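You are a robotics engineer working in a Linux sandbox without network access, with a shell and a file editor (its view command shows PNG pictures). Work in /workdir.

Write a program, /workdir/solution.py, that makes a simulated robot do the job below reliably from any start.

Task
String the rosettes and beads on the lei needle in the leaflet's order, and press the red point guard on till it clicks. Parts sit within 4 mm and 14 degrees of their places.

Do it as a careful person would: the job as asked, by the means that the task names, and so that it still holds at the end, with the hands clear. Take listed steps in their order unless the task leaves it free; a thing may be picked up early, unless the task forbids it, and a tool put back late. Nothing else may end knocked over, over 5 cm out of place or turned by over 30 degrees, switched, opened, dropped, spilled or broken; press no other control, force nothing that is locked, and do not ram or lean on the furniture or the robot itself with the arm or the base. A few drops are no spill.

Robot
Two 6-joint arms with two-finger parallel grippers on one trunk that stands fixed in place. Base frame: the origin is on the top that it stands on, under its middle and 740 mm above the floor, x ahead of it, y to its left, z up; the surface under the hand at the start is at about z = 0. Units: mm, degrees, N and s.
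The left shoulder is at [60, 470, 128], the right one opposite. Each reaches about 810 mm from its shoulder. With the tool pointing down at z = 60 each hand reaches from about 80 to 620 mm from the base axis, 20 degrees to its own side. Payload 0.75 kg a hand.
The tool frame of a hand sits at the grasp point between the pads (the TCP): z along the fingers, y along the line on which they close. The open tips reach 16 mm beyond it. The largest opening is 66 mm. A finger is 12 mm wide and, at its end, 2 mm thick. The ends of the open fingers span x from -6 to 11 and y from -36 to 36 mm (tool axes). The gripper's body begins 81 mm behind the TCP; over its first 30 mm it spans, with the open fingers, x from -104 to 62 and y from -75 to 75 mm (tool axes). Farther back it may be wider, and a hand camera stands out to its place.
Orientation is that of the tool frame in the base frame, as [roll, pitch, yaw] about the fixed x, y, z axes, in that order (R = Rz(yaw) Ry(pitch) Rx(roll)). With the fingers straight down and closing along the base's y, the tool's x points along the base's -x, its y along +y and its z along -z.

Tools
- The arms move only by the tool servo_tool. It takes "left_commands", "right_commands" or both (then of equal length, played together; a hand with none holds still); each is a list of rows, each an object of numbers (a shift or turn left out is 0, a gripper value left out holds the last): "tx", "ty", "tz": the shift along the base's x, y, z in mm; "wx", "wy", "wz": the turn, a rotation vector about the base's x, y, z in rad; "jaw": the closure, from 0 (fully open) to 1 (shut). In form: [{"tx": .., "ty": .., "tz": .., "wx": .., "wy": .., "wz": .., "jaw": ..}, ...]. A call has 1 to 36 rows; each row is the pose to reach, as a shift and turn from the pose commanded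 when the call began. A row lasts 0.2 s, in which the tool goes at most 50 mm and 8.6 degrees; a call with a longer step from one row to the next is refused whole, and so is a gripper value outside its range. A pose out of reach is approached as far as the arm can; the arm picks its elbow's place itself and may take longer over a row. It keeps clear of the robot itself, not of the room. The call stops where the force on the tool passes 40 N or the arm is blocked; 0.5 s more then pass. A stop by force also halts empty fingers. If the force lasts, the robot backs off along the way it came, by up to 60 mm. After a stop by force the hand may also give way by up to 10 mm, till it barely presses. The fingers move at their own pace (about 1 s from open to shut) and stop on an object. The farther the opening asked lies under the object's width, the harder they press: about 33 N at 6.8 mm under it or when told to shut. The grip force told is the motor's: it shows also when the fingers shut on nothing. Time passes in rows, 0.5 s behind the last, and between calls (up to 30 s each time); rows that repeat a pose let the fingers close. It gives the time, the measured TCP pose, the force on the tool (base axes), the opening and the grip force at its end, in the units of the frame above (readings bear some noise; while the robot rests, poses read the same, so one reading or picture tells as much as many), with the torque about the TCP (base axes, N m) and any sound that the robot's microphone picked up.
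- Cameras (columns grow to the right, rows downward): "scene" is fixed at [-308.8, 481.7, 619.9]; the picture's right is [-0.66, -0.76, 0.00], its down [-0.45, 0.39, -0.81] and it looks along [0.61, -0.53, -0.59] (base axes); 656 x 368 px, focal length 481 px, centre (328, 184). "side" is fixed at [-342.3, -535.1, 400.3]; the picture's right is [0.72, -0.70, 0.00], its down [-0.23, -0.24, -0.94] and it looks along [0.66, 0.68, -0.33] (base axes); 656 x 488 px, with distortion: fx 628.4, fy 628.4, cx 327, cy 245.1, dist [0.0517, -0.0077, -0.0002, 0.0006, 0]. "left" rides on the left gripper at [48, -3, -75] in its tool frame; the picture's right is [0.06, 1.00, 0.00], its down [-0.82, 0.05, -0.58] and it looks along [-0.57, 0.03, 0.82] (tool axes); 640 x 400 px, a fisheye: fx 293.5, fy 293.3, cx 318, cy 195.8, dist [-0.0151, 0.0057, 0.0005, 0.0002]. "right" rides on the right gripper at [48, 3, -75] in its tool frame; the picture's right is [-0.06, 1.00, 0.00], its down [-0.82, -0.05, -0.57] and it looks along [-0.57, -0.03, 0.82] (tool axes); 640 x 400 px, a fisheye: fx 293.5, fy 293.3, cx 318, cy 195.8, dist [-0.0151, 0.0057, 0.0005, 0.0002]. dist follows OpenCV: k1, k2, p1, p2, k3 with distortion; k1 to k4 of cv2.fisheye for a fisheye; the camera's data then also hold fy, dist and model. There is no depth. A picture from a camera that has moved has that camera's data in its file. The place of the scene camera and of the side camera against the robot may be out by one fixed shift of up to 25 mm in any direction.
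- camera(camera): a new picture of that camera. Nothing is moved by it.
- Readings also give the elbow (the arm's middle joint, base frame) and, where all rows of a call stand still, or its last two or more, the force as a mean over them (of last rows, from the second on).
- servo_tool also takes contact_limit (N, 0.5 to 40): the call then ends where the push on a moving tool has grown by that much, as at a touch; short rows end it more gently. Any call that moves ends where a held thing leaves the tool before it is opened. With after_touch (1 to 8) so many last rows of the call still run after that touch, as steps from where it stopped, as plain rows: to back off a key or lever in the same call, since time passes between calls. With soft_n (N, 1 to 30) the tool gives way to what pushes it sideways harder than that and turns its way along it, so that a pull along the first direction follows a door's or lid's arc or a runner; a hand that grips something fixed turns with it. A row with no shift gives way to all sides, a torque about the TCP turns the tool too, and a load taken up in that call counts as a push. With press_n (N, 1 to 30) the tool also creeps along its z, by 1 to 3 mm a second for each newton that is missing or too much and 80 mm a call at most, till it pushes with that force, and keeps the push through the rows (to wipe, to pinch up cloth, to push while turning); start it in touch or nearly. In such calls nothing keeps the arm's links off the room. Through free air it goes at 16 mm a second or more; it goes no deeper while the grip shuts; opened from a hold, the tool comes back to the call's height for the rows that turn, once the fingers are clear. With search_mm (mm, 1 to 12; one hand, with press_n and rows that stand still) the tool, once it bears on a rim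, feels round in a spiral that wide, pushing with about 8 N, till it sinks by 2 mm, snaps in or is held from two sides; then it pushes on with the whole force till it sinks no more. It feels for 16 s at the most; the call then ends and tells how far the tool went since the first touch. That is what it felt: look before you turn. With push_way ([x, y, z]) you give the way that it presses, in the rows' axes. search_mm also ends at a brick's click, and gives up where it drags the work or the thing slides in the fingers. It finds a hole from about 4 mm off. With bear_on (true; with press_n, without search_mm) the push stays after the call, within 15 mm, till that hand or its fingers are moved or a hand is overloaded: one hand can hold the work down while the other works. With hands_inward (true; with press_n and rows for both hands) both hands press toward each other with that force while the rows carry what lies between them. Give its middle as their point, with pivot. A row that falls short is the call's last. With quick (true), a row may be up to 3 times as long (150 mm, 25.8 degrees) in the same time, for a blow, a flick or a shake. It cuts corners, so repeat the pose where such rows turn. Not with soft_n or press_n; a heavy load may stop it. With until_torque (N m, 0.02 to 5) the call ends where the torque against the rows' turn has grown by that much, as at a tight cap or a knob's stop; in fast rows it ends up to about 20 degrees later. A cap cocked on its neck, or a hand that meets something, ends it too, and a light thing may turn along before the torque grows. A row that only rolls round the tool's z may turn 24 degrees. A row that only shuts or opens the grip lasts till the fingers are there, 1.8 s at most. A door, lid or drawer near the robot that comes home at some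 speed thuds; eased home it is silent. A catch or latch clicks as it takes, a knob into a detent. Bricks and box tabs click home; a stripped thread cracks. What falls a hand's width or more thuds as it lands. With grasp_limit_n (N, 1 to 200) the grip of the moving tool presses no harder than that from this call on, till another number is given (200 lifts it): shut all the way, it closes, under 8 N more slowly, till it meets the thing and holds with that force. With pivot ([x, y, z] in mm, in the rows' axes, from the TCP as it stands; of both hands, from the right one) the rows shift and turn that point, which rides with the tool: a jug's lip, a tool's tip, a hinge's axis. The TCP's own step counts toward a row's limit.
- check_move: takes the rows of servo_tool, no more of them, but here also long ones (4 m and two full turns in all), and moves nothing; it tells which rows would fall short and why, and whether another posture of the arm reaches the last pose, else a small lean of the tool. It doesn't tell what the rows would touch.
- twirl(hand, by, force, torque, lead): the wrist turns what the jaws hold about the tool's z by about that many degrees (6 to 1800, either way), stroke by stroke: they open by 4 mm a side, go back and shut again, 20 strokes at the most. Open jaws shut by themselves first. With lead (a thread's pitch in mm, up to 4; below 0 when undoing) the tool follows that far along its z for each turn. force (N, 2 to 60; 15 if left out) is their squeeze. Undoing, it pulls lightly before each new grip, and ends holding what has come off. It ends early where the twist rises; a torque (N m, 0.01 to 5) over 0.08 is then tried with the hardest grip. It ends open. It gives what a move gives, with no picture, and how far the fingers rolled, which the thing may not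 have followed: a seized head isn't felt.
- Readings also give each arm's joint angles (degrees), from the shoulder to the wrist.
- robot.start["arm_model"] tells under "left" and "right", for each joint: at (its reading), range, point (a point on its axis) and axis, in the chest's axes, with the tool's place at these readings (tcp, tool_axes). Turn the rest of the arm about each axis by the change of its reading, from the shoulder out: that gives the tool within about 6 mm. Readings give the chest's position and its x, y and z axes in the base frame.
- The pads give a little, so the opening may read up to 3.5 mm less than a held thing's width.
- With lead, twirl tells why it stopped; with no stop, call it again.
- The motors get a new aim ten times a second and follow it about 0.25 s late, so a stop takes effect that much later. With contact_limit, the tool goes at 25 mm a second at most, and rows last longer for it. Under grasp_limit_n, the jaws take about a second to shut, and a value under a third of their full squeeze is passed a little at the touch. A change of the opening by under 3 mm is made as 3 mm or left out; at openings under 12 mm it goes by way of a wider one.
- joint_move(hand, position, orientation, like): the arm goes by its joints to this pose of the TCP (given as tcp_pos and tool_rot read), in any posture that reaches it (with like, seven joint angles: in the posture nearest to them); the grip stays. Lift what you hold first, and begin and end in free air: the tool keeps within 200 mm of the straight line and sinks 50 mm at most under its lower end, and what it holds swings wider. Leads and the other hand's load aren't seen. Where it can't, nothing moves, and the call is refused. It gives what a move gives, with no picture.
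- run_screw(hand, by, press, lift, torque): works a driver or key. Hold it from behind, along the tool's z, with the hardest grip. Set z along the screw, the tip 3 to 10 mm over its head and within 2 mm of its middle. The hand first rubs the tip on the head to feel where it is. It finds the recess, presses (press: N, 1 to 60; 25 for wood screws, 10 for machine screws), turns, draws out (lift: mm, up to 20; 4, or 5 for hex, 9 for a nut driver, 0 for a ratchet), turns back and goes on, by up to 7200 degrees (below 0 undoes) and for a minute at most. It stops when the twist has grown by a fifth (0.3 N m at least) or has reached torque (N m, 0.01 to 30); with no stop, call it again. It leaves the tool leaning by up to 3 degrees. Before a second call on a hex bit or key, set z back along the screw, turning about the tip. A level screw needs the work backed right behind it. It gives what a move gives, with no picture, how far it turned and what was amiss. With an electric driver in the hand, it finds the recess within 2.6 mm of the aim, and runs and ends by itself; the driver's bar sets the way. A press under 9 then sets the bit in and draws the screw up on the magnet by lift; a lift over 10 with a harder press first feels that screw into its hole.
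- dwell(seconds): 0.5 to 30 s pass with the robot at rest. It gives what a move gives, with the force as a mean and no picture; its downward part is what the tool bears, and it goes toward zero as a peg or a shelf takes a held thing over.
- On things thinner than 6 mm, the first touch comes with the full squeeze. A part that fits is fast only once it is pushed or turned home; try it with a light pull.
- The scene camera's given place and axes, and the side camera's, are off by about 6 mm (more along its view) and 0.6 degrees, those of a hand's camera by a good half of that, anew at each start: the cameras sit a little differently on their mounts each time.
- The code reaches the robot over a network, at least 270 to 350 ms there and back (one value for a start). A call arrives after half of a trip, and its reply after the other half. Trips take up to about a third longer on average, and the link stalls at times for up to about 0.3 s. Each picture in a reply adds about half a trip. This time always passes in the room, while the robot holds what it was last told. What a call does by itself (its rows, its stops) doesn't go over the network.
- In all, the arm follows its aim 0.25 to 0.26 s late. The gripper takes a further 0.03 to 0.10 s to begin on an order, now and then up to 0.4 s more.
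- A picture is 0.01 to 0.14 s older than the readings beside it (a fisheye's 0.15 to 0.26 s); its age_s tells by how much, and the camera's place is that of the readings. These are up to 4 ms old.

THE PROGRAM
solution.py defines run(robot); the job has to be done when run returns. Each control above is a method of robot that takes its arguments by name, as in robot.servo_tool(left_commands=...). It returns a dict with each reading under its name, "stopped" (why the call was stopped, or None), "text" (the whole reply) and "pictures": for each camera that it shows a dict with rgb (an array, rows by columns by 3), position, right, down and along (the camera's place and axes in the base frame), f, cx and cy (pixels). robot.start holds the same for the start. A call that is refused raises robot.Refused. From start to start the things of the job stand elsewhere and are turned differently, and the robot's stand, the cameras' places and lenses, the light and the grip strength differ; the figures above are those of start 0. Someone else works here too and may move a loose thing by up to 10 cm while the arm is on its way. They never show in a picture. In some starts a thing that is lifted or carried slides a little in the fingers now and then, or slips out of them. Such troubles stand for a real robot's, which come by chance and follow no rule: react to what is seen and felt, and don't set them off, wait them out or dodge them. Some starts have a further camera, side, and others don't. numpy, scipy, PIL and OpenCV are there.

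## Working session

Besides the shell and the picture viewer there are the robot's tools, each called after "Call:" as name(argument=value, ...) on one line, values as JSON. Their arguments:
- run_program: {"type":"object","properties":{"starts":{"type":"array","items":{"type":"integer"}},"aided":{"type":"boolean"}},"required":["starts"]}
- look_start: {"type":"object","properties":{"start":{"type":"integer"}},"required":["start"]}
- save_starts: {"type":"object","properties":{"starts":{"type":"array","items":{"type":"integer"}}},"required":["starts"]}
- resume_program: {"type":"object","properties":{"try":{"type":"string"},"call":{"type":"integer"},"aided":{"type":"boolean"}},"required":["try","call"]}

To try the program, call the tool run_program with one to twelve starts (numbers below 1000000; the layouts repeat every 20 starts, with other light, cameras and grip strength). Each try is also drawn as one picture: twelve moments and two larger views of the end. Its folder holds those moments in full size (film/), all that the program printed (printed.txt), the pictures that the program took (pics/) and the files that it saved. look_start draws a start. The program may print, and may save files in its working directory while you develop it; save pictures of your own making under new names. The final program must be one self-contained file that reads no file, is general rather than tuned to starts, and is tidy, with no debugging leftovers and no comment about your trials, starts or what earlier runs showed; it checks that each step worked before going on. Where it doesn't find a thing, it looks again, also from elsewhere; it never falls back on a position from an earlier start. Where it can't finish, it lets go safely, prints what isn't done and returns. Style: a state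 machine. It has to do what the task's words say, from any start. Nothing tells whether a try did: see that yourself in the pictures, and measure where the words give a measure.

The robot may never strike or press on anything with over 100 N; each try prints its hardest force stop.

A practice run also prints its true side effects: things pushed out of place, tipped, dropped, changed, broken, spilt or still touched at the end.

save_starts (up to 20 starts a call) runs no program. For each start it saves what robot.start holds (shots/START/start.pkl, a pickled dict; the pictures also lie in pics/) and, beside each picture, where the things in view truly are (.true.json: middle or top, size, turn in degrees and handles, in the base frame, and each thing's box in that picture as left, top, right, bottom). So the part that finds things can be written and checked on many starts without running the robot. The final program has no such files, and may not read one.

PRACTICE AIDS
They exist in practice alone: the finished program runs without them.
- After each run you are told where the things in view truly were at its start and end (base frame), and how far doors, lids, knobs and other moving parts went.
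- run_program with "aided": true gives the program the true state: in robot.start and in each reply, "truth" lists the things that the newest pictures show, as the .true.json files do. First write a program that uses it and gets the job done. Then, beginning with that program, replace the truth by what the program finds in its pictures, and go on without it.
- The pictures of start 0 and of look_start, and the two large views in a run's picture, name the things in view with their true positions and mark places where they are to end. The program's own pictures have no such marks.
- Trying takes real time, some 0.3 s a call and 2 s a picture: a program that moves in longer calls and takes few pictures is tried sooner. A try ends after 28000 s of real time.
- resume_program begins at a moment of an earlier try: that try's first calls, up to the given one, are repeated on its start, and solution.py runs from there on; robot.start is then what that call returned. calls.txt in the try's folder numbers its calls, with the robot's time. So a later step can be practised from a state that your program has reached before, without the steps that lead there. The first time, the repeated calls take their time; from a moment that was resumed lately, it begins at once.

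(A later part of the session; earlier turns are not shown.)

```bash
cd /workdir; cat runs/039_start136/out.txt | head -300
```

```text
[0] survey 0 
    things [('point gua', 398, 157, 7), ('green bea', 326, 105, 15), ('pink rose', 266, 256, 19), ('white ros', 265, 335, 21), ('purple be', 223, -40, 15), ('blue rose', 266, 176, 19), ('white ros', 175, 255, 24), ('purple be', 355, -59, 15), ('pink rose', 176, 176, 17), ('black bea', 275, -212, 17), ('black bea', 225, -161, 16), ('blue rose', 175, 335, 19)] [206.19  50.51  20.22]
[35] sight_needle 0 
    stations [(np.float64(30.0), array([205.47,  50.13,  19.96]), {30.0: array([207.26,  47.38, 197.  ]), 58.0: array([208.11,  47.5 , 197.  ])}), (np.float64(-30.0), array([206.4 ,  49.61,  20.09]), {30.0: array([205.41,  52.94, 197.  ]), 58.0: array([206.07,  52.53, 197.  ])})]
[74] choose 0 
[74] inspect 0 black bead right h98 l30 u30.0 [ 275. -213.   17.]
    inspect v[34, 35] black bead: d[ 1.2 -1.5  1.9] tilt 1 fit 0.10 n[60, 60] m[1, 1] s0.99 | err [-0.4 -2.1 -0.8] true [ 277. -212.   20.] tilt 0
    vet h98 l30 w40 True read-est [6. 1. 6.]
    take v[36] black bead: d[ 0.2  0.1 -0.1] tilt 1 fit 0.08 n[60] m[1] s0.99 | err [-0.2 -2.  -0.9] true [ 277. -212.   20.] tilt 0
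    lower calls 84-98 short 0.5 start [ 0. -4. 39.] lag 4>8 entry 2.39 after 2.30 end [0.4 0.1 0.5] Fz 1.6 rot 1.6
    width 25.5 squeeze 22.8 held [ 0.02  0.   10.15] wanted [ 0.    0.   10.53]
    watch_stand v[37] needle stand: d[-0.2  0.   0. ] tilt 0 fit 0.14 n[60] m[0] s1.00 | err [-4.7  0.2] true [210.  50. 103.] tilt 0
[105] thread 0 
    check_hold v[38] black bead: d[0.1 0.2 0.3] tilt 4 fit 0.16 n[41] m[1] s1.01 | err [-2.7 -3.3  2.4] true [212.  47. 242.] tilt 2
    lower calls 107-124 short 0.0 start [ 1. -3. 55.] lag -1>-8 entry 0.77 after 0.77 end [-0.4  0.3  0. ] Fz 0.0 rot 3.5
    check_hold v[39] black bead: d[ 0.1 -0.   0.2] tilt 5 fit 0.21 n[42] m[1] s1.01 | err [-3.3 -2.6  2.2] true [211.  50. 187.] tilt 3
    call 127 heard thud stopped None w 39.5 F [-0.2  3.3  0.9] at [204.19  44.93 198.03]
    watch_stand v[40] needle stand: d[0.1 0.1 0. ] tilt 0 fit 0.09 n[60] m[0] s1.00 | err [-4.4  0.2] true [210.  50. 103.] tilt 0
    on_needle v[40] black bead: d[-2.   2.4 -1.6] tilt 2 fit 0.02 n[60] m[1] s0.97 | err [-3.7 -0.2 -1.6] true [209.  50.  46.] tilt 0
>>> The black bead is on the needle.
[130] choose 1 
[130] inspect 1 blue rosette left h-120 l30 u30.0 [266. 176.  20.]
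    inspect v[41, 42] blue rosette: d[0.3 1.2 1.9] tilt 1 fit 0.43 n[55, 54] m[1, 1] s1.01 | err [-3.4  2.6  0.9] true [270. 175.  21.] tilt 0
    vet h-120 l30 w61 True read-est [ 5. -3. -0.]
    take v[43] blue rosette: d[-0.  -0.1  0.1] tilt 0 fit 0.11 n[48] m[1] s1.01 | err [-3.4  2.5  1. ] true [270. 175.  21.] tilt 0
    lower calls 140-150 short 0.0 start [-3.  4. 35.] lag 1>3 entry 1.11 after 1.36 end [-1.3 -0.2 -1.2] Fz 0.5 rot 1.2
    width 32.3 squeeze 16.0 held [-1.93 -0.   11.21] wanted [-2.    0.   12.84]
    watch_stand v[44] needle stand: d[-0.3  0.2 -0.1] tilt 0 fit 0.21 n[52] m[0] s1.00 | err [-3.9 -0.2] true [210.  50. 103.] tilt 0
[164] thread 1 
    check_hold v[45] blue rosette: d[-0.5  0.2  0. ] tilt 1 fit 0.12 n[31] m[1] s1.00 | err [-4.6  3.1  2.2] true [210.  54. 240.] tilt 3
    lower calls 166-180 short 0.0 start [-0.  4. 53.] lag -3>1 entry 0.64 after 0.64 end [-0.2 -0.4 -1. ] Fz 0.3 rot 1.7
    check_hold v[46] blue rosette: d[-0.  0.  0.] tilt 1 fit 0.06 n[31] m[1] s1.00 | err [-4.7  2.5  2. ] true [210.  50. 186.] tilt 2
    call 183 heard thud stopped None w 61.6 F [ 0.2 -0.6  0.9] at [202.27  54.26 197.93]
    watch_stand v[47] needle stand: d[-0.1  0.1 -0. ] tilt 0 fit 0.15 n[46] m[0] s1.00 | err [-3.7 -0.3] true [210.  50. 103.] tilt 0
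    on_needle v[47] blue rosette: d[ 0.5 -1.6  1.4] tilt 4 fit 0.51 n[60] m[1] s1.01 | err [-4.1  1.3  1.4] true [210.  50.  61.] tilt 0
>>> The blue rosette is on the needle.
[186] choose 2 
[186] inspect 2 purple bead right h15 l30 u30.0 [224. -40.  16.]
    inspect v[48, 49] purple bead: d[-1.2 -1.1 -0.5] tilt 4 fit 0.64 n[60, 60] m[1, 1] s0.99 | err [-4.2 -1.2 -0.7] true [227. -40.  16.] tilt 0
    vet h15 l30 w30 True read-est [ 2. -7. -3.]
    take v[50] purple bead: d[ 0.3 -0.1 -0. ] tilt 2 fit 0.12 n[60] m[1] s1.00 | err [-3.9 -1.3 -0.7] true [227. -40.  16.] tilt 0
    lower calls 197-208 short 0.1 start [-5. -9. 37.] lag 3>2 entry 0.95 after 0.95 end [-0.4 -0.5  0.1] Fz 0.4 rot 2.8
    width 16.7 squeeze 22.9 held [-3.71  0.   13.12] wanted [-2.7   0.   13.59]
    watch_stand v[51] needle stand: d[-0.4  0.   0. ] tilt 0 fit 0.11 n[60] m[0] s1.00 | err [-4.9  0.2] true [210.  50. 103.] tilt 0
[214] thread 2 
    check_hold v[52] purple bead: d[1.2 0.8 0.8] tilt 7 fit 0.25 n[39] m[1] s1.02 | err [-2.3 -3.2  1. ] true [211.  48. 244.] tilt 4
    lower calls 216-230 short 0.2 start [ 1. -2. 56.] lag -1>-8 entry 0.88 after 0.88 end [-0.8  0.1  0.2] Fz 1.4 rot 3.2
    check_hold v[53] purple bead: d[0.2 0.1 0.6] tilt 5 fit 0.38 n[39] m[1] s1.02 | err [-2.9 -2.1  1.8] true [210.  49. 188.] tilt 3
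    call 233 heard thud stopped None w 30.8 F [0.5 3.9 1. ] at [203.42  44.48 202.11]
    watch_stand v[54] needle stand: d[-0.1  0.2  0.1] tilt 0 fit 0.13 n[60] m[0] s1.00 | err [-4.7  0.4] true [210.  50. 103.] tilt 0
    on_needle v[54] purple bead: d[-0.9  0.7  1.3] tilt 3 fit 1.14 n[60] m[1] s1.01 | err [-4.6 -1.   1.3] true [211.  49.  72.] tilt 0
>>> The purple bead is on the needle.
[236] choose 3 
[236] inspect 3 pink rosette left h-30 l30 u30.0 [177. 176.  18.]
    inspect v[55, 56] pink rosette: d[-1.9  0.5  4. ] tilt 1 fit 0.43 n[55, 54] m[1, 1] s1.00 | err [-5.2  1.8  0.9] true [180. 175.  21.] tilt 0
    vet h-30 l30 w61 True read-est [-3. -2. -2.]
    take v[57] pink rosette: d[ 0.2 -0.  -0. ] tilt 1 fit 0.24 n[48] m[1] s1.00 | err [-5.   1.8  0.9] true [180. 175.  21.] tilt 0
    lower calls 247-258 short 0.0 start [-3. -1. 38.] lag 4>5 entry 0.78 after 0.78 end [ 0.4  0.5 -0.5] Fz 0.3 rot 1.5
    width 46.4 squeeze 16.5 held [-1.05  0.   11.69] wanted [-2.    0.   12.84]
    watch_stand v[58] needle stand: d[ 0.   0.4 -0.2] tilt 0 fit 0.17 n[48] m[0] s1.00 | err [-3.6 -0. ] true [210.  50. 103.] tilt 0
[269] thread 3 
    check_hold v[59] pink rosette: d[ 0.1 -0.1  0.2] tilt 2 fit 0.21 n[30] m[0] s1.00 | err [-4.1  3.3  2.1] true [210.  53. 239.] tilt 1
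    lower calls 271-285 short 0.1 start [ 0.  4. 52.] lag -4>3 entry 0.94 after 0.94 end [ 0.5 -0.1  0.1] Fz 0.2 rot 1.9
    check_hold v[60] pink rosette: d[-0.3 -0.1  0.1] tilt 3 fit 0.16 n[30] m[1] s1.00 | err [-5.4  2.7  2.1] true [211.  50. 187.] tilt 0
    call 288 heard thud stopped None w 60.4 F [ 0.  -1.   0.2] at [201.98  55.06 198.16]
    watch_stand v[61] needle stand: d[ 0.3  0.  -0. ] tilt 0 fit 0.08 n[33] m[0] s1.00 | err [-3.3 -0.3] true [210.  50. 103.] tilt 0
    on_needle v[61] pink rosette: d[ 1.5 -1.2  1.7] tilt 1 fit 0.37 n[58] m[1] s1.01 | err [-4.1  1.7  1.7] true [211.  50.  83.] tilt 2
>>> The pink rosette is on the needle.
[292] choose 4 
[292] inspect 4 green bead left h-98 l30 u30.0 [327. 105.  15.]
    inspect v[62, 63] green bead: d[-0.1  1.5  2.4] tilt 1 fit 0.15 n[60, 60] m[1, 1] s0.99 | err [-3.5  2.9  1.6] true [330. 104.  16.] tilt 0
    vet h-112 l30 w31 True read-est [ 5. -3. -0.]
    take v[64] green bead: d[ 0.2  0.2 -0.2] tilt 2 fit 0.13 n[60] m[1] s0.99 | err [-3.3  3.1  1.4] true [330. 104.  16.] tilt 0
    lower calls 302-313 short 0.0 start [-1.  5. 31.] lag -3>-1 entry 1.42 after 1.42 end [-1.2  0.3 -0.1] Fz 0.7 rot 1.6
    width 16.3 squeeze 21.7 held [-3.31  0.   13.  ] wanted [-2.7   0.   13.59]
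    watch_stand v[65] needle stand: d[-0.2  0.   0. ] tilt 0 fit 0.17 n[48] m[0] s1.00 | err [-3.8 -0.4] true [210.  50. 103.] tilt 0
[321] thread 4 
    check_hold v[66] green bead: d[-0.2  0.   0.2] tilt 5 fit 0.22 n[42] m[0] s1.01 | err [-5.   3.   2.2] true [211.  53. 240.] tilt 13
    lower calls 323-339 short 4.1 start [ 1.  3. 53.] lag -3>6 entry 1.14 after 1.14 end [-0.1 -0.5  4.1] Fz 8.7 rot 1.7
    check_hold v[67] green bead: d[-0.1  0.   0.2] tilt 6 fit 0.22 n[41] m[0] s1.01 | err [-4.5  3.4  2.1] true [210.  51. 235.] tilt 10
    lower calls 343-359 short 3.3 start [ 0.  2. 48.] lag -8>4 entry 0.75 after 0.75 end [-0.1  0.1  3.3] Fz 7.8 rot 1.8
    check_hold v[68] green bead: d[0.  0.  0.1] tilt 6 fit 0.25 n[42] m[0] s1.00 | err [-5.2  3.   2.8] true [211.  52. 235.] tilt 10
    lower calls 363-385 short 3.0 start [-1.  1. 49.] lag -7>1 entry 1.33 after 1.62 end [-1.2 -0.9  3. ] Fz 6.0 rot 2.1
    check_hold v[69] green bead: d[-0.  -0.   0.1] tilt 4 fit 0.19 n[43] m[1] s1.00 | err [-4.6  2.8  2.1] true [210.  50. 190.] tilt 9
    call 388 heard thud stopped None w 30.8 F [ 0.6 -0.3  1.8] at [205.33  56.51 201.53]
    watch_stand v[70] needle stand: d[ 0.4  0.2 -0.1] tilt 0 fit 0.32 n[42] m[0] s1.00 | err [-3.2 -0.2] true [210.  50. 103.] tilt 0
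    on_needle v[70] green bead: d[-0.5 -3.3 -0.7] tilt 1 fit 0.25 n[60] m[1] s0.97 | err [-4.4  0.4 -0.7] true [210.  50.  94.] tilt 0
>>> The green bead is on the needle.
[392] choose 5 
[392] inspect 5 white rosette left h-120 l30 u30.0 [266. 336.  22.]
    inspect v[71, 72] white rosette: d[ 0.6  1.9 -0.5] tilt 0 fit 0.26 n[47, 45] m[1, 1] s1.01 | err [-3.9  2.7 -0. ] true [270. 335.  21.] tilt 0
    vet h-120 l30 w60 True read-est [ 6. -1. -1.]
    take v[73] white rosette: d[-0.   0.2  0.1] tilt 1 fit 0.15 n[48] m[1] s1.01 | err [-3.9  2.9  0.1] true [270. 335.  21.] tilt 0
    lower calls 401-411 short 0.0 start [-4.  4. 37.] lag 3>5 entry 0.88 after 0.88 end [ 0.4 -0.1 -0.3] Fz 1.6 rot 1.1
    width 32.3 squeeze 16.2 held [-1.74 -0.   11.75] wanted [-2.    0.   12.84]
    watch_stand v[74] needle stand: d[ 0.2  0.3 -0.2] tilt 0 fit 0.26 n[41] m[0] s1.00 | err [-3.4 -0.1] true [210.  50. 103.] tilt 0
[423] thread 5 
    check_hold v[75] white rosette: d[ 0.8 -0.5  0.1] tilt 2 fit 0.71 n[37] m[1] s1.01 | err [-4.1  2.9  1.7] true [212.  53. 240.] tilt 3
    lower calls 425-438 short 0.1 start [ 2.  2. 53.] lag -3>-1 entry 1.32 after 1.32 end [-1.  -0.3  0.1] Fz 0.9 rot 1.9
    check_hold v[76] white rosette: d[-0.1  0.   0.1] tilt 3 fit 0.71 n[38] m[1] s1.00 | err [-4.8  2.3  2.2] true [210.  51. 187.] tilt 2
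    watch_stand v[77] needle stand: d[ 0.4  0.3 -0.2] tilt 0 fit 0.06 n[33] m[0] s1.00 | err [-3.2 -0.1] true [210.  50. 103.] tilt 0
    on_needle v[77] white rosette: d[-0.3 -1.9  1.9] tilt 1 fit 0.51 n[52] m[1] s1.00 | err [-4.2  1.8  1.9] true [210.  50. 105.] tilt 0
>>> The white rosette is on the needle.
[445] choose 6 
[445] inspect 6 black bead right h112 l30 u30.0 [ 226. -162.   17.]
    inspect v[78, 79] black bead: d[ 1.6 -0.9  3.1] tilt 1 fit 0.12 n[60, 60] m[1, 1] s1.00 | err [-0.6 -1.8 -0.3] true [ 228. -161.   20.] tilt 0
    vet h112 l30 w40 True read-est [6. 2. 6.]
    take v[80] black bead: d[ 0.3  0.1 -0.1] tilt 0 fit 0.14 n[60] m[1] s1.00 | err [-0.3 -1.7 -0.3] true [ 228. -161.   20.] tilt 0
    lower calls 455-470 short 0.3 start [ 1. -3. 37.] lag 3>8 entry 1.73 after 1.73 end [0.5 0.6 0.3] Fz 1.1 rot 1.4
    width 25.5 squeeze 22.8 held [ 0.1  -0.    9.86] wanted [ 0.    0.   10.53]
    watch_stand v[81] needle stand: d[0.1 0.6 0.3] tilt 0 fit 0.11 n[48] m[0] s1.00 | err [-4.4  0.8] true [210.  50. 103.] tilt 0
[477] thread 6 
    check_hold v[82] black bead: d[-0.4 -0.   0.3] tilt 4 fit 0.12 n[40] m[1] s1.01 | err [-2.2 -2.6  1.7] true [210.  47. 243.] tilt 2
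    lower calls 479-491 short 0.0 start [ 0. -4. 56.] lag -0>-9 entry 0.72 after 0.81 end [ 0.1  0.  -1. ] Fz 1.1 rot 3.8
    check_hold v[83] black bead: d[0.1 0.  0.2] tilt 3 fit 0.24 n[40] m[1] s1.01 | err [-2.5 -2.8  2.2] true [210.  51. 186.] tilt 3
    watch_stand v[84] needle stand: d[0.2 0.4 0.2] tilt 0 fit 0.09 n[48] m[0] s1.00 | err [-4.4  0.6] true [210.  50. 103.] tilt 0
    on_needle v[84] black bead: d[-1.   3.4 -1.5] tilt 5 fit 0.24 n[60] m[1] s0.98 | err [-3.7 -0.2 -1.5] true [210.  51. 120.] tilt 0
>>> The black bead is on the needle.
[497] choose 7 
[497] inspect 7 pink rosette left h-120 l30 u30.0 [266. 257.  19.]
    inspect v[85, 86] pink rosette: d[0.  1.  1.8] tilt 0 fit 0.44 n[54, 55] m[1, 1] s1.00 | err [-3.7  2.6  0.1] true [270. 255.  21.] tilt 0
    vet h-120 l30 w61 True read-est [ 6. -2. -1.]
    take v[87] pink rosette: d[0.1 0.4 0.1] tilt 1 fit 0.15 n[48] m[1] s1.01 | err [-3.5  3.   0.1] true [270. 255.  21.] tilt 0
    lower calls 507-517 short 0.0 start [-2.  4. 35.] lag 1>4 entry 1.23 after 1.23 end [-0.6 -0.5 -0.3] Fz 1.2 rot 1.0
    width 32.3 squeeze 16.7 held [-2.3 -0.  12.1] wanted [-2.    0.   12.84]
    watch_stand v[88] needle stand: d[ 0.5  0.4 -0.2] tilt 0 fit 0.15 n[39] m[0] s1.00 | err [-3.1 -0. ] true [210.  50. 103.] tilt 0
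[529] thread 7 
    check_hold v[89] pink rosette: d[-0.1 -0.   0.2] tilt 2 fit 0.17 n[33] m[1] s1.01 | err [-5.   3.4  1.7] true [212.  53. 239.] tilt 3
    lower calls 531-545 short 0.5 start [ 1.  3. 52.] lag -5>1 entry 0.59 after 1.19 end [-1.2 -0.2  0.5] Fz 0.9 rot 1.8
    check_hold v[90] pink rosette: d[ 0.1 -0.   0.1] tilt 2 fit 0.23 n[32] m[1] s1.00 | err [-4.9  2.3  1.7] true [210.  51. 188.] tilt 2
    watch_stand v[91] needle stand: d[ 0.4  0.1 -0.1] tilt 0 fit 0.11 n[33] m[0] s1.00 | err [-3.2 -0.3] true [210.  50. 103.] tilt 0
    on_needle v[91] pink rosette: d[-0.1 -1.5  1.6] tilt 0 fit 0.49 n[60] m[1] s1.00 | err [-4.   2.2  1.6] true [210.  50. 135.] tilt 0
>>> The pink rosette is on the needle.
[552] choose 8 
[552] inspect 8 purple bead right h90 l30 u30.0 [355. -60.  15.]
    inspect v[92, 93] purple bead: d[ 1.1 -1.6 -0. ] tilt 1 fit 0.39 n[60, 60] m[1, 1] s1.00 | err [-1.5 -1.2 -0.8] true [358. -60.  16.] tilt 0
    vet h90 l30 w30 True read-est [ 7. -1.  5.]
    take v[94] purple bead: d[ 0.5 -0.1  0.3] tilt 3 fit 0.33 n[60] m[1] s1.02 | err [-1.1 -1.3 -0.5] true [358. -60.  16.] tilt 0
    lower calls 562-572 short 0.0 start [-2. -6. 36.] lag 2>1 entry 1.90 after 1.90 end [-0.9 -0.5 -0.1] Fz 0.7 rot 2.0
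    width 16.7 squeeze 22.7 held [-2.94 -0.   13.99] wanted [-2.7   0.   13.59]
    call 579 heard thud stopped stopped in row 13 (right hand): the held thing left the tool; the commanded pose is now the measured one w 0.0 F [-0.5  0.7 -0.8] at [ 212.11 -111.75  186.99]
>>> Setback: the right arm was stopped in row 13 (right hand): the held thing left the tool; the commanded pose is now the measured one.
[579] recover 8 
>>> The purple bead has slipped out of the fingers.
[582] choose 8 
[582] search 8 
[589] choose 8 
[589] inspect 8 purple bead right h22 l30 u30.0 [209. -85.  16.]
    inspect v[98, 99] purple bead: d[-1.1 -0.4  0.3] tilt 2 fit 0.66 n[60, 60] m[1, 1] s1.00 | err [-3.7 -1.1 -0.1] true [212. -84.  16.] tilt 180
    vet h22 l30 w31 True read-est [ 3. -7. -2.]
    take v[100] purple bead: d[ 0.2 -0.1 -0.1] tilt 1 fit 0.06 n[60] m[1] s0.99 | err [-3.5 -1.2 -0.2] true [212. -84.  16.] tilt 180
    lower calls 599-611 short 0.0 start [-1. -4. 35.] lag 1>5 entry 1.40 after 1.40 end [ 0.2 -0.  -1. ] Fz 1.1 rot 0.8
    width 16.7 squeeze 22.3 held [-1.89 -0.   11.66] wanted [-2.7   0.   13.59]
    watch_stand v[101] needle stand: d[0.3 0.5 0.2] tilt 0 fit 0.11 n[48] m[0] s1.00 | err [-4.2  0.6] true [210.  50. 103.] tilt 0
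[617] thread 8 
    check_hold v[102] purple bead: d[0.3 0.2 0.5] tilt 3 fit 0.11 n[39] m[0] s1.01 | err [-3.  -2.8  2.1] true [213.  51. 240.] tilt 179
    lower calls 619-633 short 0.0 start [ 3.  1. 53.] lag -3>-10 entry 0.91 after 0.91 end [-0.7  0.2 -0.3] Fz 0.1 rot 1.0
    check_hold v[103] purple bead: d[-0.   0.1  0.3] tilt 3 fit 0.22 n[40] m[1] s1.01 | err [-2.5 -2.1  2. ] true [209.  50. 187.] tilt 178
    watch_stand v[104] needle stand: d[0.1 0.6 0.3] tilt 0 fit 0.12 n[48] m[0] s1.00 | err [-4.4  0.7] true [210.  50. 103.] tilt 0
    on_needle v[104] purple bead: d[-0.9 -0.9  1. ] tilt 8 fit 0.51 n[60] m[1] s1.00 | err [-3.6 -3.5  2. ] true [210.  50. 145.] tilt 180
>>> The purple bead is on the needle.
[639] choose 9 
[639] inspect 9 white rosette left h60 l30 u30.0 [176. 256.  25.]
    inspect v[105, 106] white rosette: d[-0.9 -0.3 -2.7] tilt 1 fit 0.31 n[47, 46] m[1, 1] s1.00 | err [-5.1  0.5  1.1] true [180. 255.  21.] tilt 0
    vet h60 l30 w61 True read-est [-3. -3. -4.]
    take v[107] white rosette: d[-0.   0.1  0. ] tilt 1 fit 0.25 n[48] m[1] s1.00 | err [-5.1  0.6  1.1] true [180. 255.  21.] tilt 0
    lower calls 649-659 short 0.2 start [-3.  2. 35.] lag 1>4 entry 0.89 after 0.89 end [0.1 0.  0.2] Fz 1.0 rot 1.4
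    width 32.3 squeeze 15.6 held [-2.49 -0.   11.73] wanted [-2.    0.   12.84]
    watch_stand v[108] needle stand: d[ 0.2  0.4 -0.2] tilt 0 fit 0.15 n[40] m[0] s1.00 | err [-3.4  0. ] true [210.  50. 103.] tilt 0
[669] thread 9 
    check_hold v[109] white rosette: d[ 0.2 -0.  -0.1] tilt 1 fit 0.52 n[31] m[1] s1.00 | err [-4.   2.7  1.9] true [211.  54. 240.] tilt 2
    lower calls 671-683 short 15.0 start [ 1.  3. 53.] lag -3>4 entry 0.74 after 0.60 end [ 0.2 -0.6 15. ] Fz 6.5 rot 1.8
    check_hold v[110] white rosette: d[ 1.4 -0.8 -0.3] tilt 5 fit 0.59 n[35] m[1] s0.99 | err [-4.8  3.4  2.8] true [213.  50. 236.] tilt 5
    lower calls 686-706 short 0.0 start [ 2. -0. 50.] lag -6>-0 entry 0.40 after 0.57 end [-0.3 -0.3 -0.6] Fz 2.0 rot 1.9
    check_hold v[111] white rosette: d[-0.2  0.   0. ] tilt 5 fit 0.68 n[40] m[1] s1.00 | err [-4.3  3.3  2.4] true [210.  50. 186.] tilt 4
    watch_stand v[112] needle stand: d[ 0.2  0.3 -0.1] tilt 0 fit 0.06 n[33] m[0] s1.00 | err [-3.4 -0.1] true [210.  50. 103.] tilt 0
    on_needle v[112] white rosette: d[-0.5 -0.8  1.6] tilt 1 fit 0.65 n[47] m[1] s1.00 | err [-4.3  2.8  2.6] true [210.  50. 156.] tilt 0
>>> The white rosette is on the needle.
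[713] choose 10 
[713] search 10 
[747] choose 10 
[747] inspect 10 green bead right h-150 l30 u30.0 [  -2. -270.   14.]
    inspect v[129, 130] green bead: d[-2.3 -0.7 -7.6] tilt 3 fit 0.23 n[60, 60] m[1, 1] s0.98 | err [-1.2 -1.  -0.6] true [  -3. -270.    7.] tilt 0
    vet h-142 l30 w31 True read-est [-5.  6.  4.]
    take v[131] green bead: d[-0.  -0.  -0.3] tilt 5 fit 0.07 n[60] m[1] s0.98 | err [-1.2 -1.  -0.9] true [  -3. -270.    7.] tilt 0
    lower calls 755-765 short 0.4 start [ 3.  0. 39.] lag 5>7 entry 0.80 after 1.42 end [-0.5  1.3  0.4] Fz -0.1 rot 1.5
    width 16.3 squeeze 23.7 held [-2.99 -0.   13.86] wanted [-2.7   0.   13.59]
    call 769 heard None stopped stopped in row 21 (right hand): the held thing left the tool; the commanded pose is now the measured one w 0.0 F [-1.6 -0.4 -0.4] at [ 122.23 -192.14   67.25]
>>> Setback: the right arm was stopped in row 21 (right hand): the held thing left the tool; the commanded pose is now the measured one.
[769] recover 10 
>>> The green bead has slipped out of the fingers.
    call 770 heard thud, thud stopped None w 14.1 F [-0.8 -0.3 -0.4] at [ 121.91 -191.88   67.12]
[771] choose 10 
[771] search 10 
>>> Setback: the green bead is not in sight.
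[804] recover 10 
[804] choose 10 
[804] search 10 
>>> Setback: the green bead is not in sight.
[837] recover 10 
[837] choose 10 
[837] search 10 
>>> Setback: the green bead is not in sight.
[870] recover 10 
[870] choose 10 
[870] search 10 
>>> Setback: the green bead is not in sight.
[903] recover 10 
[903] choose 10 
[903] search 10 
>>> Setback: the green bead is not in sight.
[936] recover 10 
[936] choose 10 
[936] search 10 
>>> Setback: the green bead is not in sight.
[969] recover 10 
[969] choose 10 
[969] search 10 
>>> Setback: the green bead is not in sight.
[1002] recover 10 
[1002] choose 10 
[1002] search 10 
>>> Setback: the green bead is not in sight.
[1035] recover 10 
[1035] choose 10 
[1035] search 10 
>>> Setback: the green bead is not in sight.
[1068] recover 10 
[1068] choose 10 
[1068] search 10 
>>> Setback: the green bead is not in sight.
[1101] recover 10 
[1101] choose 10 
[1101] search 10 
>>> Setback: the green bead is not in sight.
[1134] recover 10 
[1134] choose 10 
[1134] search 10 
>>> Setback: the green bead is not in sight.
[1167] give_up 10 
[1167] recover 10 
>>> Not done: stringing the green bead, stringing the blue rosette, stringing the point guard, pressing the point guard home.
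real time 4015 cpu 132
```

```bash
cd /workdir; cat src/h_job.py
```

```text
# ----------------------------------------------------------------------------- the job

OVERVIEW = [(290, 120, 310, -175, -25, 66), (350, 130, 310, -100, 25, 66), (250, 60, 300, -95, 35, 40),
            (130, 90, 300, -110, 25, 66), (170, 200, 300, -150, 30, 50), (280, 270, 300, -80, 35, 20),
            (240, 380, 300, 180, 15, 66), (300, 310, 310, 115, 10, 66)]  # left hand's x, y, z, heading, lean, opening
LOOKOUTS = [(back, side * aside) for back in (45, 60, 72) for aside in (112, 126, 140) for side in (-1, 1)]  # from the needle
REST = np.array([300.0, 480.0, 320.0])
UNSEEN_EASEL = np.array([(-1, 0, 0, -480.0), (0, 0, 1, LEAFLET_TOP)])  # kept out of until the leaflet has been seen
UNSEEN_STAND = (300, 0, 300, NEEDLE_TIP + 18)  # kept out of until the needle stand has been seen
RETRY_SHIFTS = [size * flat(heading + size * 30) for size in (1.5, 2.2, 3.0) for heading in (0, 180, 90, 270)]
GRIPS = {"bead": 25.0, "guard": 20.0, "rosette": 16.0}
MOST_PUSH = 30.0
MOST_SETBACKS, MOST_GRASPS = 12, 15


class Job:
    """The state machine: each state does one step, checks it, and returns the state that follows."""

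    def __init__(self, robot):
        self.arms = [Arm(robot, hand) for hand in HANDS]
        self.arm = None
        self.easel, self.board, self.pins, self.stand = UNSEEN_EASEL, None, [], None
        self.stations, self.loose, self.overview = {}, [], []
        self.grasp = self.held = None
        self.strung, self.setbacks, self.chances = 0, 0, 0
        self.tried, self.refused, self.shifts = [], [], cycle(RETRY_SHIFTS)

    def run(self):
        state = self.survey
        while state:
            try:
                state = state()
            except (Trouble, ValueError) as trouble:  # a fit that breaks down is a setback like any other
                print(f"Setback: {trouble}.")
                self.setbacks += 1
                state = self.recover if self.setbacks <= MOST_SETBACKS else self.give_up

    # ---- states

    def survey(self):
        """Look the table over with both hands, calibrate the arms by what they see, and find the things."""
        self.stand, self.loose = None, []
        for arm in self.arms:
            self.rest(arm)
        for arm in self.arms:
            self.overview += self.look_over(arm)
            arm.white = neutral([view.rgb for view in self.overview if view.arm is arm])
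        found = [s for view in self.overview for s in sightings(view)]
        corners = [(view, *corner) for view in self.overview for corner in seen_corners(view)]
        groups = [group for group in grouped(found, 40) if len(group) >= 3]
        if len(groups) < 6:
            raise Trouble("too few things are in sight")
        adjust(self.arms, groups, corners)
        easel = find_easel(self.overview)
        if easel is None:
            raise Trouble("the leaflet is not in sight")
        self.easel = easel
        groups = self.confirmed(found)
        adjust(self.arms, groups, corners)
        things = [Thing(group[0].kind, located(group)) for group in groups]
        self.stand = next((replace(thing, axis=UP) for thing in things if thing.kind is STAND), None)
        if self.stand is None:
            raise Trouble("the needle stand is not in sight")
        self.loose = [thing for thing in things if thing.kind is not STAND]
        self.board, self.pins = lay_board(self.stand.place[:2], [t.place[:2] for t in self.loose if t.kind.form == "rosette"])
        return self.sight_needle

    def sight_needle(self):
        """Find, while the needle is still bare, where its point lies for each arm."""
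        for arm in self.arms[::-1]:
            if arm not in self.stations:
                self.stations[arm] = self.set_up_station(arm)
        self.setbacks = 0
        return self.choose

    def choose(self):
        """Decide which part comes next, and how to take it."""
        if self.strung == len(LEAFLET_ORDER):
            return self.press
        things = [thing for thing in self.loose if thing.kind is self.wanted()]
        if not things:
            return self.search
        if len(self.tried) > MOST_GRASPS:
            self.tried, self.refused = [], []
            raise Trouble(f"no grasp of the {self.wanted().name} has led anywhere")
        options = self.options(things, self.tried)
        if not options:
            self.loose, self.tried, self.refused = [thing for thing in self.loose if thing not in things], [], []
            raise Trouble(f"no hand can get at the {self.wanted().name}")
        self.grasp = options[0][1]
        return self.inspect

    def search(self):
        """Look for the wanted part all over the table."""
        found = []
        for arm in sorted(self.arms, key=lambda arm: arm is not self.arm):
            for view in self.look_over(arm):
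                found += sightings(view, KINDS[:-1])
                self.take_note(found)
                if any(thing.kind is self.wanted() for thing in self.loose):
                    return self.choose
        self.take_note([s for s in found if s.kind is self.wanted()], 1)
        if any(thing.kind is self.wanted() for thing in self.loose):
            return self.choose
        raise Trouble(f"the {self.wanted().name} is not in sight")

    def inspect(self):
        """Measure the part from two sides, and suit the grasp to it."""
        grasp, thing = self.grasp, self.grasp.thing
        self.tried.append(grasp)
        views = self.look_round(grasp.arm, grasp.tcp(), grasp.heading, grasp.lean, WIDEST)
        found = [s for view in views for s in sightings(view, KINDS[:-1])]
        guesses = [s.place() for s in found[::-1] if s.kind is thing.kind and norm(s.place() - thing.place) < 20]
        seen = None
        for place in [thing.place] + guesses:
            seen = seen or measure(views, Thing(thing.kind, place))
        if seen is None:
            self.loose.remove(thing)
            self.take_note(found)
            raise Trouble(f"the {thing.kind.name} is no longer where it was")
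        thing.place, thing.axis = seen.place, seen.axis
        self.take_note(found)
        options = self.options([thing], self.tried[:-1])
        for option in (option for worth, option in options if option.near(grasp, 25) and worth > options[0][0] - 30):
            if abs(option.arm.width - option.opening()) > 3:
                option.arm.set_opening(option.opening())
            if option.arm.may_come_down(option.tcp(), option.rot()):
                self.grasp = self.tried[-1] = option
                return self.take
            self.refused.append(option)
        return self.choose

    def take(self):
        """Go down round the part, grip it and lift it."""
        grasp, arm, thing = self.grasp, self.grasp.arm, self.grasp.thing
        self.go(arm, grasp.tcp() + 34 * UP, grasp.rot(), grasp.opening())
        seen = measure([arm.look()], thing, 0.5, 1.0)
        if seen is None or norm(seen.place - thing.place) > 4:
            raise Trouble(f"the {thing.kind.name} has moved")
        short = arm.lower(grasp.point(), seen.place, seen.place[2] + 8, 1.2)
        if short > 2.5:
            raise Trouble(f"the fingers met something beside the {thing.kind.name}")
        arm.grip(GRIPS[thing.kind.form])
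        sizes = 2 * thing.kind.radius, 28 if thing.kind.form == "rosette" else 2 * thing.kind.half
        if not min(sizes) - 3 < arm.width < max(sizes) + 2:
            raise Trouble(f"the {thing.kind.name} is not properly between the fingers")
        p, rot = arm.pose()
        self.held = Thing(thing.kind, (seen.place - p) @ rot * [1, 0, 1], seen.axis @ rot)
        self.loose.remove(thing)
        self.chances = 2 if grasp.upright else 0
        arm.lift(25, 8 * (thing.kind.form == "rosette"))
        return self.carry if grasp.upright else self.lay_down

    def lay_down(self):
        """Lay the part down on a free spot, turned so that it can be taken for the needle."""
        self.set_down(lambda thing: any(worth > -5 for worth, _ in self.rated([thing], ways_to_string, [])))
        return self.choose

    def carry(self):
        """Bring the part beside the needle, and see whether the stand is still in its place."""
        self.watch_stand(self.grasp.arm)
        return self.thread

    def thread(self):
        """Lower the part over the needle's point; if it is held up there, lift it and try a little aside."""
        arm, kind, station = self.grasp.arm, self.held.kind, self.stations[self.grasp.arm]
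        tip, depth = station.tips[self.grasp.upright], 9.0 if kind is GUARD else kind.half + 8
        for attempt in range(3):
            aside = next(self.shifts) if attempt > 1 or self.chances < 2 else np.zeros(3)
            if not any(self.reach(arm, *self.held_over(tip + hover * UP), None) for hover in (HOVER, 38, 30)):
                self.chances = 0
                raise Trouble(f"the {kind.name} cannot be held upright over the needle")
            self.check_hold()
            if angle_between(arm.pose()[1][2], self.held_over(tip)[1][2]) > 12:
                continue
            entry = self.held.place - kind.half * self.held_over(tip)[1][2]
            short = arm.lower(entry, tip + aside - depth * UP, tip[2] + 3, 0.6)
            if short < (4.5 if kind is GUARD else 3) and self.check_hold() < 1.5:
                station.tips[self.grasp.upright] = tip + 0.7 * aside
                return self.release
            arm.lift(depth - short + 25)
        raise Trouble(f"the {kind.name} does not go over the needle's point")

    def release(self):
        """Let the part slide down, and see that it sits on the needle."""
        arm, kind = self.grasp.arm, self.held.kind
        self.let_go()
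        view = self.watch_stand(arm)
        if self.on_needle(view) is None:
            before = sum(thing.kind is kind for thing in self.loose)
            self.take_note([s for arm in self.arms for view in self.look_over(arm) for s in sightings(view, [kind])])
            if sum(thing.kind is kind for thing in self.loose) > max(before, LEAFLET_ORDER[self.strung + 1:].count(kind)):
                raise Trouble(f"the {kind.name} fell beside the needle")
        return self.tick_off

    def check_needle(self):
        """See whether a part that has slipped above the needle has come down on it."""
        return self.choose if self.on_needle(self.watch_stand(self.grasp.arm)) is None else self.tick_off

    def tick_off(self):
        """Count the wanted part as strung."""
        print(f"The {self.wanted().name} is on the needle.")
        self.strung, self.setbacks = self.strung + 1, 0
        self.tried, self.refused, self.shifts = [], [], cycle(RETRY_SHIFTS)
        self.loose = [thing for thing in self.loose if thing.kind in LEAFLET_ORDER[self.strung:]]
        return self.choose

    def press(self):
        """Press the guard home with the shut fingers."""
        if self.clicked():
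            return self.finish
        guard = Thing(GUARD, self.tip() + 2 * UP, UP)
        above, ways = guard.place + (GUARD.half + FINGER_END) * UP, []
        for arm in self.arms:
            room = self.room(arm, arm_aside=True)
            ways += [(worth - 2 * abs(lean), arm, heading, lean) for heading in HEADINGS[::2] for lean in (0, -9, 9, -18, 18)
                     if (worth := merit(room, above + 8 * UP, attitude(heading, lean), 0, 30)) is not None]
        if not ways:
            raise Trouble("no hand can get above the point guard")
        _, arm, heading, lean = sorted(ways, key=lambda way: -way[0])[self.setbacks % len(ways)]
        seen = measure(self.look_round(arm, above - 15 * UP, heading, lean, 0), guard, 3.0, 2.0)
        if seen is None:
            raise Trouble("the point guard does not show on the needle")
        top, rot = seen.place + GUARD.half * UP, attitude(heading, lean)
        end = np.array([-GUARD.radius * np.sin(np.radians(lean)) / 2, 0, FINGER_END])
        self.go(arm, top - rot @ end + 30 * UP, rot, 0)
        arm.lower(end, top - 14 * UP, top[2] + 3, 0.5, MOST_PUSH)
        arm.lift(25)
        if not self.clicked():
            raise Trouble("the point guard has not clicked")
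        return self.finish

    def finish(self):
        """Move both hands clear."""
        for arm in self.arms:
            self.rest(arm)
        print("The lei is strung and the point guard has clicked on.")

    def recover(self):
        """Get the hand clear after a setback, and go on from what it holds."""
        arm = self.arm
        slipped = self.held is not None and not arm.holds()
        if slipped:
            print(f"The {self.held.kind.name} has slipped out of the fingers.")
            self.held = None
        if arm is not None:
            if self.held is None and arm.shut:
                arm.set_opening(min(1.5 * arm.width + 14, WIDEST))
            if arm.pose()[0][2] < NEEDLE_TIP + HOVER:
                arm.lift(30)
        if self.held is not None:
            self.chances -= 1
            return self.carry if self.chances > 0 else self.lay_down
        if slipped and norm((arm.pose()[0] - self.tip())[:2]) < 40:
            return self.check_needle
        if self.stand is None:
            return self.survey
        return self.choose if len(self.stations) == len(self.arms) else self.sight_needle

    def give_up(self):
        """Put down what the hand holds, clear the hands, and tell what is left undone."""
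        steps = [self.recover, lambda: self.held and self.set_down(lambda thing: True)]
        for step in steps + [lambda arm=arm: self.rest(arm) for arm in self.arms]:
            try:
                step()
            except Trouble as trouble:
                print(f"While clearing the hands: {trouble}.")
        undone = [f"stringing the {kind.name}" for kind in LEAFLET_ORDER[self.strung:]]
        undone.append("moving the hands clear" if self.clicked() else "pressing the point guard home")
        print(f"Not done: {', '.join(undone)}.")

    # ---- what is where

    def wanted(self):
        return LEAFLET_ORDER[self.strung]

    def clicked(self):
        return any(arm.clicks for arm in self.arms)

    def tip(self):
        return np.r_[self.stand.place[:2], NEEDLE_TIP]

    def stack_top(self):
        return COLLAR_TOP + sum(2 * kind.half for kind in LEAFLET_ORDER[:self.strung] if kind is not GUARD)

    def room(self, arm, thing=None, arm_aside=False):
        """What the arm has to keep clear of; on its way to a thing, that thing and its support do not count."""
        posts, solids = [UNSEEN_STAND], [self.easel]
        if self.stand is not None:
            foot, guarded = self.stand.place[:2], self.strung == len(LEAFLET_ORDER)
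            posts = [(*foot, 7 if guarded else 3, NEEDLE_TIP + 13 * guarded),
                     (*foot, BLUE.radius if self.strung else 10, self.stack_top())]
            posts += [other.post() for other in self.loose if other is not thing]
            posts += [pin for pin in self.pins if thing is None or norm(pin[:2] - thing.place[:2]) > 8]
            if thing is None or norm(thing.place[:2] - foot) > STAND.radius:
                posts.append((*foot, STAND.radius, DISC_TOP))
            if thing is not None:
                solids += self.board_beside(thing)
        other = self.arms[1 - self.arms.index(arm)]
        return Room(arm, None if arm_aside else other, posts, solids)

    def free_board(self, room, spot):
        """How far the flat, free board extends round a spot; below zero if the spot is off the board."""
        to_posts = norm(room.posts[:, :2] - spot[:2]) - room.posts[:, 2]
        return min(to_posts.min(), (self.board[:4, 3] - self.board[:4, :3] @ spot).min())

    def board_beside(self, thing):
        """The board, placed so that a thing on the table lies beside it; nothing if the thing is on the board."""
        beyond, ground = self.board[:4, :3] @ thing.place - self.board[:4, 3], thing.place[2] - thing.height()
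        if beyond.max() < (-12 if ground < BOARD_TOP / 2 else 0):
            return []
        board = self.board.copy()
        board[beyond.argmax(), 3] -= max(thing.kind.radius + 2 - beyond.max(), 0)
        board[4, 3] += min(ground, 0)
        return [board]

    def confirmed(self, found, least=2):
        """The groups of sightings that show a thing lying about, not one on the leaflet or on the needle."""
        def lies_about(sighting):
            eye, place = sighting.view.eye()[0], sighting.place()
            ray = np.linspace(place, eye, 60)
            if outside(self.easel, ray).min() == 0:
                return False
            beside_stack = ray[(ray[:, 2] > COLLAR_TOP) & (ray[:, 2] < self.stack_top())]
            return not self.strung or not np.any(norm(beside_stack[:, :2] - self.stand.place[:2]) < 16)

        groups = grouped([s for s in found if lies_about(s)], 14)
        return [group for group in groups
                if len(group) >= least and outside(self.easel, located(group)) > max(group[0].kind.radius - 14, 0)]

    def take_note(self, found, least=2):
        """Add the parts, of the kinds still needed, that at least so many sightings show in new places."""
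        for group in self.confirmed([s for s in found if s.kind in LEAFLET_ORDER[self.strung:]], least):
            thing = Thing(group[0].kind, located(group))
            if not any(other.kind is thing.kind and norm(other.place - thing.place) < 16 for other in self.loose):
                self.loose.append(thing)

    def rate(self, grasp):
        """The merit of a grasp, or None if it will not do."""
        station = self.stations[grasp.arm]
        if grasp.upright and (station is None or grasp.upright not in station.tips):
            return None
        worth = merit(self.room(grasp.arm, grasp.thing, arm_aside=True), grasp.tcp(), grasp.rot(), grasp.opening())
        if worth is None:
            return None
        if grasp.upright and grasp.thing.kind.form == "rosette":
            worth += 10 * ((grasp.heading - station.heading) % 90 == 0) + 4 * (grasp.heading == station.heading)
        return worth + 2 * (grasp.arm is self.arm) - 25 * grasp.endwise() ** 2 - max(grasp.lean - STANDING_LEAN, 0)

    def rated(self, things, ways, tried):
        """The grasps that will do, with their worth; those tried before count for less, and none is tried a fifth time."""
        for thing in things:
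            here, refused = ([other for other in grasps if norm(other.thing.place - thing.place) < 16]
                             for grasps in (tried, self.refused))
            for grasp in (Grasp(arm, thing, *way) for arm in self.arms for way in ways(thing)):
                alike, same = (sum(grasp.near(other, degrees) for other in here) for degrees in (20, 4))
                if alike < 4 and not any(grasp.near(other, 4) for other in refused) and (worth := self.rate(grasp)) is not None:
                    yield worth - 3 * len(here) - 12 * alike - 8 * same, grasp

    def options(self, things, tried):
        """Rated grasps of these things, the best first; where none is good, those that only move the part count too."""
        options = list(self.rated(things, ways_to_string, tried))
        if not any(worth > 0 for worth, _ in options):
            cost = 45 + 10 * sum(not grasp.upright for grasp in tried)
            options += [(worth - cost, grasp) for worth, grasp in self.rated(things, ways_to_shift, tried)]
        return sorted(options, key=lambda option: -option[0])

    # ---- moving and looking

    def reach(self, arm, p, rot, opening, margin=18.0):
        """Move the hand to a pose, the other one standing aside; False if there is no clear way."""
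        if arm is not self.arm and self.arm is not None:
            self.rest(self.arm)
        self.arm = arm
        q = arm.chain.solve(p, rot)
        load = 0 if self.held is None else self.held.kind.radius - 6
        legs = None if q is None else self.room(arm).route(q, arm.width if opening is None else opening, load, margin)
        if legs is None:
            return False
        try:
            if opening is not None and opening < arm.width - 10 and arm.pose()[0][2] < NEEDLE_TIP:
                arm.set_opening(opening)
            arm.travel(legs, opening, 15.0 if load else 30.0)
        except OutOfReach:
            return False
        return True

    def go(self, arm, p, rot, opening):
        """Move the hand to a pose, by a narrow way if there is no roomy one."""
        if not any(self.reach(arm, p, rot, opening, margin) for margin in (18.0, 6.0)):
            raise Trouble(f"the {arm.hand} hand has no clear way to {np.round(p)}")

    def rest(self, arm):
        place = REST * [1, arm.side, 1]
        if norm(arm.pose()[0] - place) > 40:
            self.arm = arm
            self.go(arm, place, attitude(180, 0), None)

    def look_over(self, arm):
        """Views of the table from above; after setbacks they are taken from other places."""
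        shift = min(12 * self.setbacks, 50) * flat(137 * self.setbacks)
        for x, y, z, heading, lean, opening in OVERVIEW:
            if self.reach(arm, [x, y * arm.side, z] + shift, attitude(heading * arm.side, lean), opening):
                yield arm.look()

    def look_round(self, arm, p, heading, lean, opening):
        """Two views, some way apart, from behind a pose."""
        views, rot = [], attitude(heading, lean)
        above = [(0, aside, 0) - height * rot[2] for aside, height in ((20, 45), (-20, 45), (0, 40), (0, 70))]
        for offset in [(12, 32, 63), (12, -32, 63), (24, 0, 72), (-20, 25, 52), (-20, -25, 52), (-6, 0, 56)] + above:
            if self.reach(arm, p - rot @ offset, rot, opening):
                views.append(arm.look())
            if len(views) == 2:
                return views
        raise Trouble(f"the {arm.hand} hand has no room to look round {np.round(p)}")

    def needle_approaches(self, arm):
        """The arm's headings at the needle, the best first, each with its worth, its lookout and the leans that will do.

        Parts are raised at the lookout, so it belongs over flat, free board: an edge or a pin would deflect a falling bead."""
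        room, options = self.room(arm, arm_aside=True), []
        for heading in HEADINGS:
            worths = {lean: merit(room, self.tip() + 8 * UP, attitude(heading, lean), 50) for lean in (STANDING_LEAN, LYING_LEAN)}
            leans, lookouts = [lean for lean in worths if worths[lean] is not None], []
            for back, aside in LOOKOUTS * (STANDING_LEAN in leans):
                lookout = aside * flat(heading + 90) - back * flat(heading) + HOVER * UP
                worth = merit(room, self.tip() + lookout, attitude(heading, STANDING_LEAN), WIDEST, 15)
                if worth is not None:
                    free = self.free_board(room, self.tip() + lookout)
                    lookouts.append((worth / 2 + 3 * min(free, 24) + min(free, 40) / 10, lookout))
            if lookouts:
                worth, lookout = max(lookouts, key=lambda entry: entry[0])
                options.append((worth + sum(worths[lean] + 100 for lean in leans), heading, lookout, leans))
        return sorted(options, key=lambda option: -option[0])

    def set_up_station(self, arm):
        """Choose the arm's heading at the needle and sight the point from all round; None if it is out of reach."""
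        options = self.needle_approaches(arm)
        if not options:
            return None
        _, heading, lookout, leans = options[self.setbacks % len(options)]
        station = Station(heading, lookout, self.stand, {})
        self.go(arm, self.tip() + lookout, attitude(heading, STANDING_LEAN), WIDEST)
        station.stand = seek(arm.look(), self.stand, lattice(105, 15))
        if station.stand is None:
            raise Trouble("the needle stand does not show")
        self.stand = station.stand
        for lean in leans:
            rot, lines = attitude(heading, lean), []
            over = self.tip() + HOVER * UP - rot @ arm.camera_in_tool()[0] * [1, 1, 0]
            for angle in (225, 135, 45, 315, 180, 270, 90):
                if len(lines) < 4 and self.reach(arm, over + 27 * flat(heading + angle), rot, WIDEST):
                    view = arm.look()
                    stand = measure([view], self.stand, 1.0, 0.1)
                    lines += [line] if stand and (line := needle_line(view, stand)) else []
            if len(lines) >= 3:
                normals, offsets = map(np.array, zip(*lines))
                point = np.linalg.lstsq(normals, offsets, rcond=None)[0]
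                if np.abs(normals @ point - offsets).max() < 0.8:
                    station.tips[lean] = np.r_[point, NEEDLE_TIP]
        if len(station.tips) < len(leans) and self.setbacks < 4:
            raise Trouble("the needle's point does not show clearly")
        return station

    def watch_stand(self, arm):
        """Look at the stand from the arm's lookout and follow it if it has moved; gives that view."""
        station = self.stations[arm]
        for _ in range(3):
            lookout = np.r_[station.stand.place[:2], NEEDLE_TIP] + station.lookout
            self.go(arm, lookout, attitude(station.heading, STANDING_LEAN), None)
            view = arm.look()
            seen = seek(view, station.stand, lattice(105, 15), 0.2)
            if seen is None:
                raise Trouble("the needle stand does not show")
            shift = (seen.place - station.stand.place) * [1, 1, 0]
            if norm(shift) > 1.0:
                station.tips = {lean: tip + shift for lean, tip in station.tips.items()}
                self.stand = station.stand = replace(station.stand, place=station.stand.place + shift)
            if norm(shift) < 10:
                break
        return view

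    def on_needle(self, view):
        """The wanted part, if the view shows it on top of the others."""
        kind = self.wanted()
        height = NEEDLE_TIP + 2 if kind is GUARD else self.stack_top() + kind.half
        expected = Thing(kind, np.r_[self.stations[view.arm].tips[STANDING_LEAN][:2], height], UP)
        seen = seek(view, expected, [UP * rise for rise in (-6, -3, 3, 6)], 2.0, 3.0)
        return seen if seen and norm(seen.place - expected.place) < 8 else None

    def held_over(self, place):
        """The pose at which the hand holds its part upright, with its middle at this place."""
        rot = attitude(self.stations[self.grasp.arm].heading, self.grasp.upright)
        axis = rot @ self.held.axis
        if self.held.kind.form == "bead":
            axis *= np.sign(axis[2])
        if angle_between(axis, UP) > 4:
            rot = swing(axis, UP) @ rot
        return place - rot @ self.held.place, rot

    def check_hold(self):
        """Measure how the part sits between the fingers; gives how far it has shifted there since it was last seen."""
        arm, before = self.grasp.arm, self.held
        view = arm.look()
        p, rot = arm.pose()
        squash = max(1 - (arm.width + 1.4) / (2 * before.kind.radius), 0) * (before.kind.form == "rosette")
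        expected = Thing(before.kind, p + rot @ before.place, rot @ before.axis, pinch=np.sqrt(squash) * rot[:, 1])
        seen = seek(view, expected, lattice(9, 7), 0.7, 8.0)
        if not arm.holds() or seen is None:
            raise Trouble(f"the {before.kind.name} does not show between the fingers")
        self.held = Thing(before.kind, (seen.place - p) @ rot, seen.axis @ rot)
        return norm(seen.place - expected.place) + np.radians(angle_between(seen.axis, expected.axis)) * 3

    def let_go(self):
        """Take the weight off the held part, open the fingers and lift them clear."""
        arm = self.grasp.arm
        arm.nudge(UP * max(arm.lag() - 3, 0) / 2)
        self.held = None
        arm.set_opening(self.grasp.opening())
        arm.lift(30)

    def set_down(self, suits):
        """Put the held part down on the nearest free spot of the board where it suits."""
        grasp, arm, kind = self.grasp, self.grasp.arm, self.held.kind
        height = BOARD_TOP + Thing(kind, None, grasp.rot() @ self.held.axis).height()
        room = self.room(arm)
        spots = [spot for spot in self.stand.place * [1, 1, 0] + height * UP + lattice(320, 19)
                 if self.free_board(room, spot) > kind.radius + 20 and norm(spot - self.stand.place) > 120]
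        for spot in sorted(spots, key=lambda spot: norm(spot - arm.pose()[0]))[:30]:
            for heading in sorted(HEADINGS[::2], key=lambda heading: abs(wrapped(heading - grasp.heading))):
                rot = attitude(heading, grasp.lean)
                p, thing = spot - rot @ self.held.place, Thing(kind, spot, rot @ self.held.axis)
                roomy = (merit(room, p, rot, grasp.opening()) or 0) > 20
                if roomy and suits(thing) and self.reach(arm, p + HOVER * UP, rot, None):
                    arm.lower(self.held.place, spot - 1.5 * UP, height + 5, 2.0)
                    self.loose.append(thing)
                    return self.let_go()
        raise Trouble(f"there is no free spot for the {kind.name}")


def run(robot):
    Job(robot).run()
```

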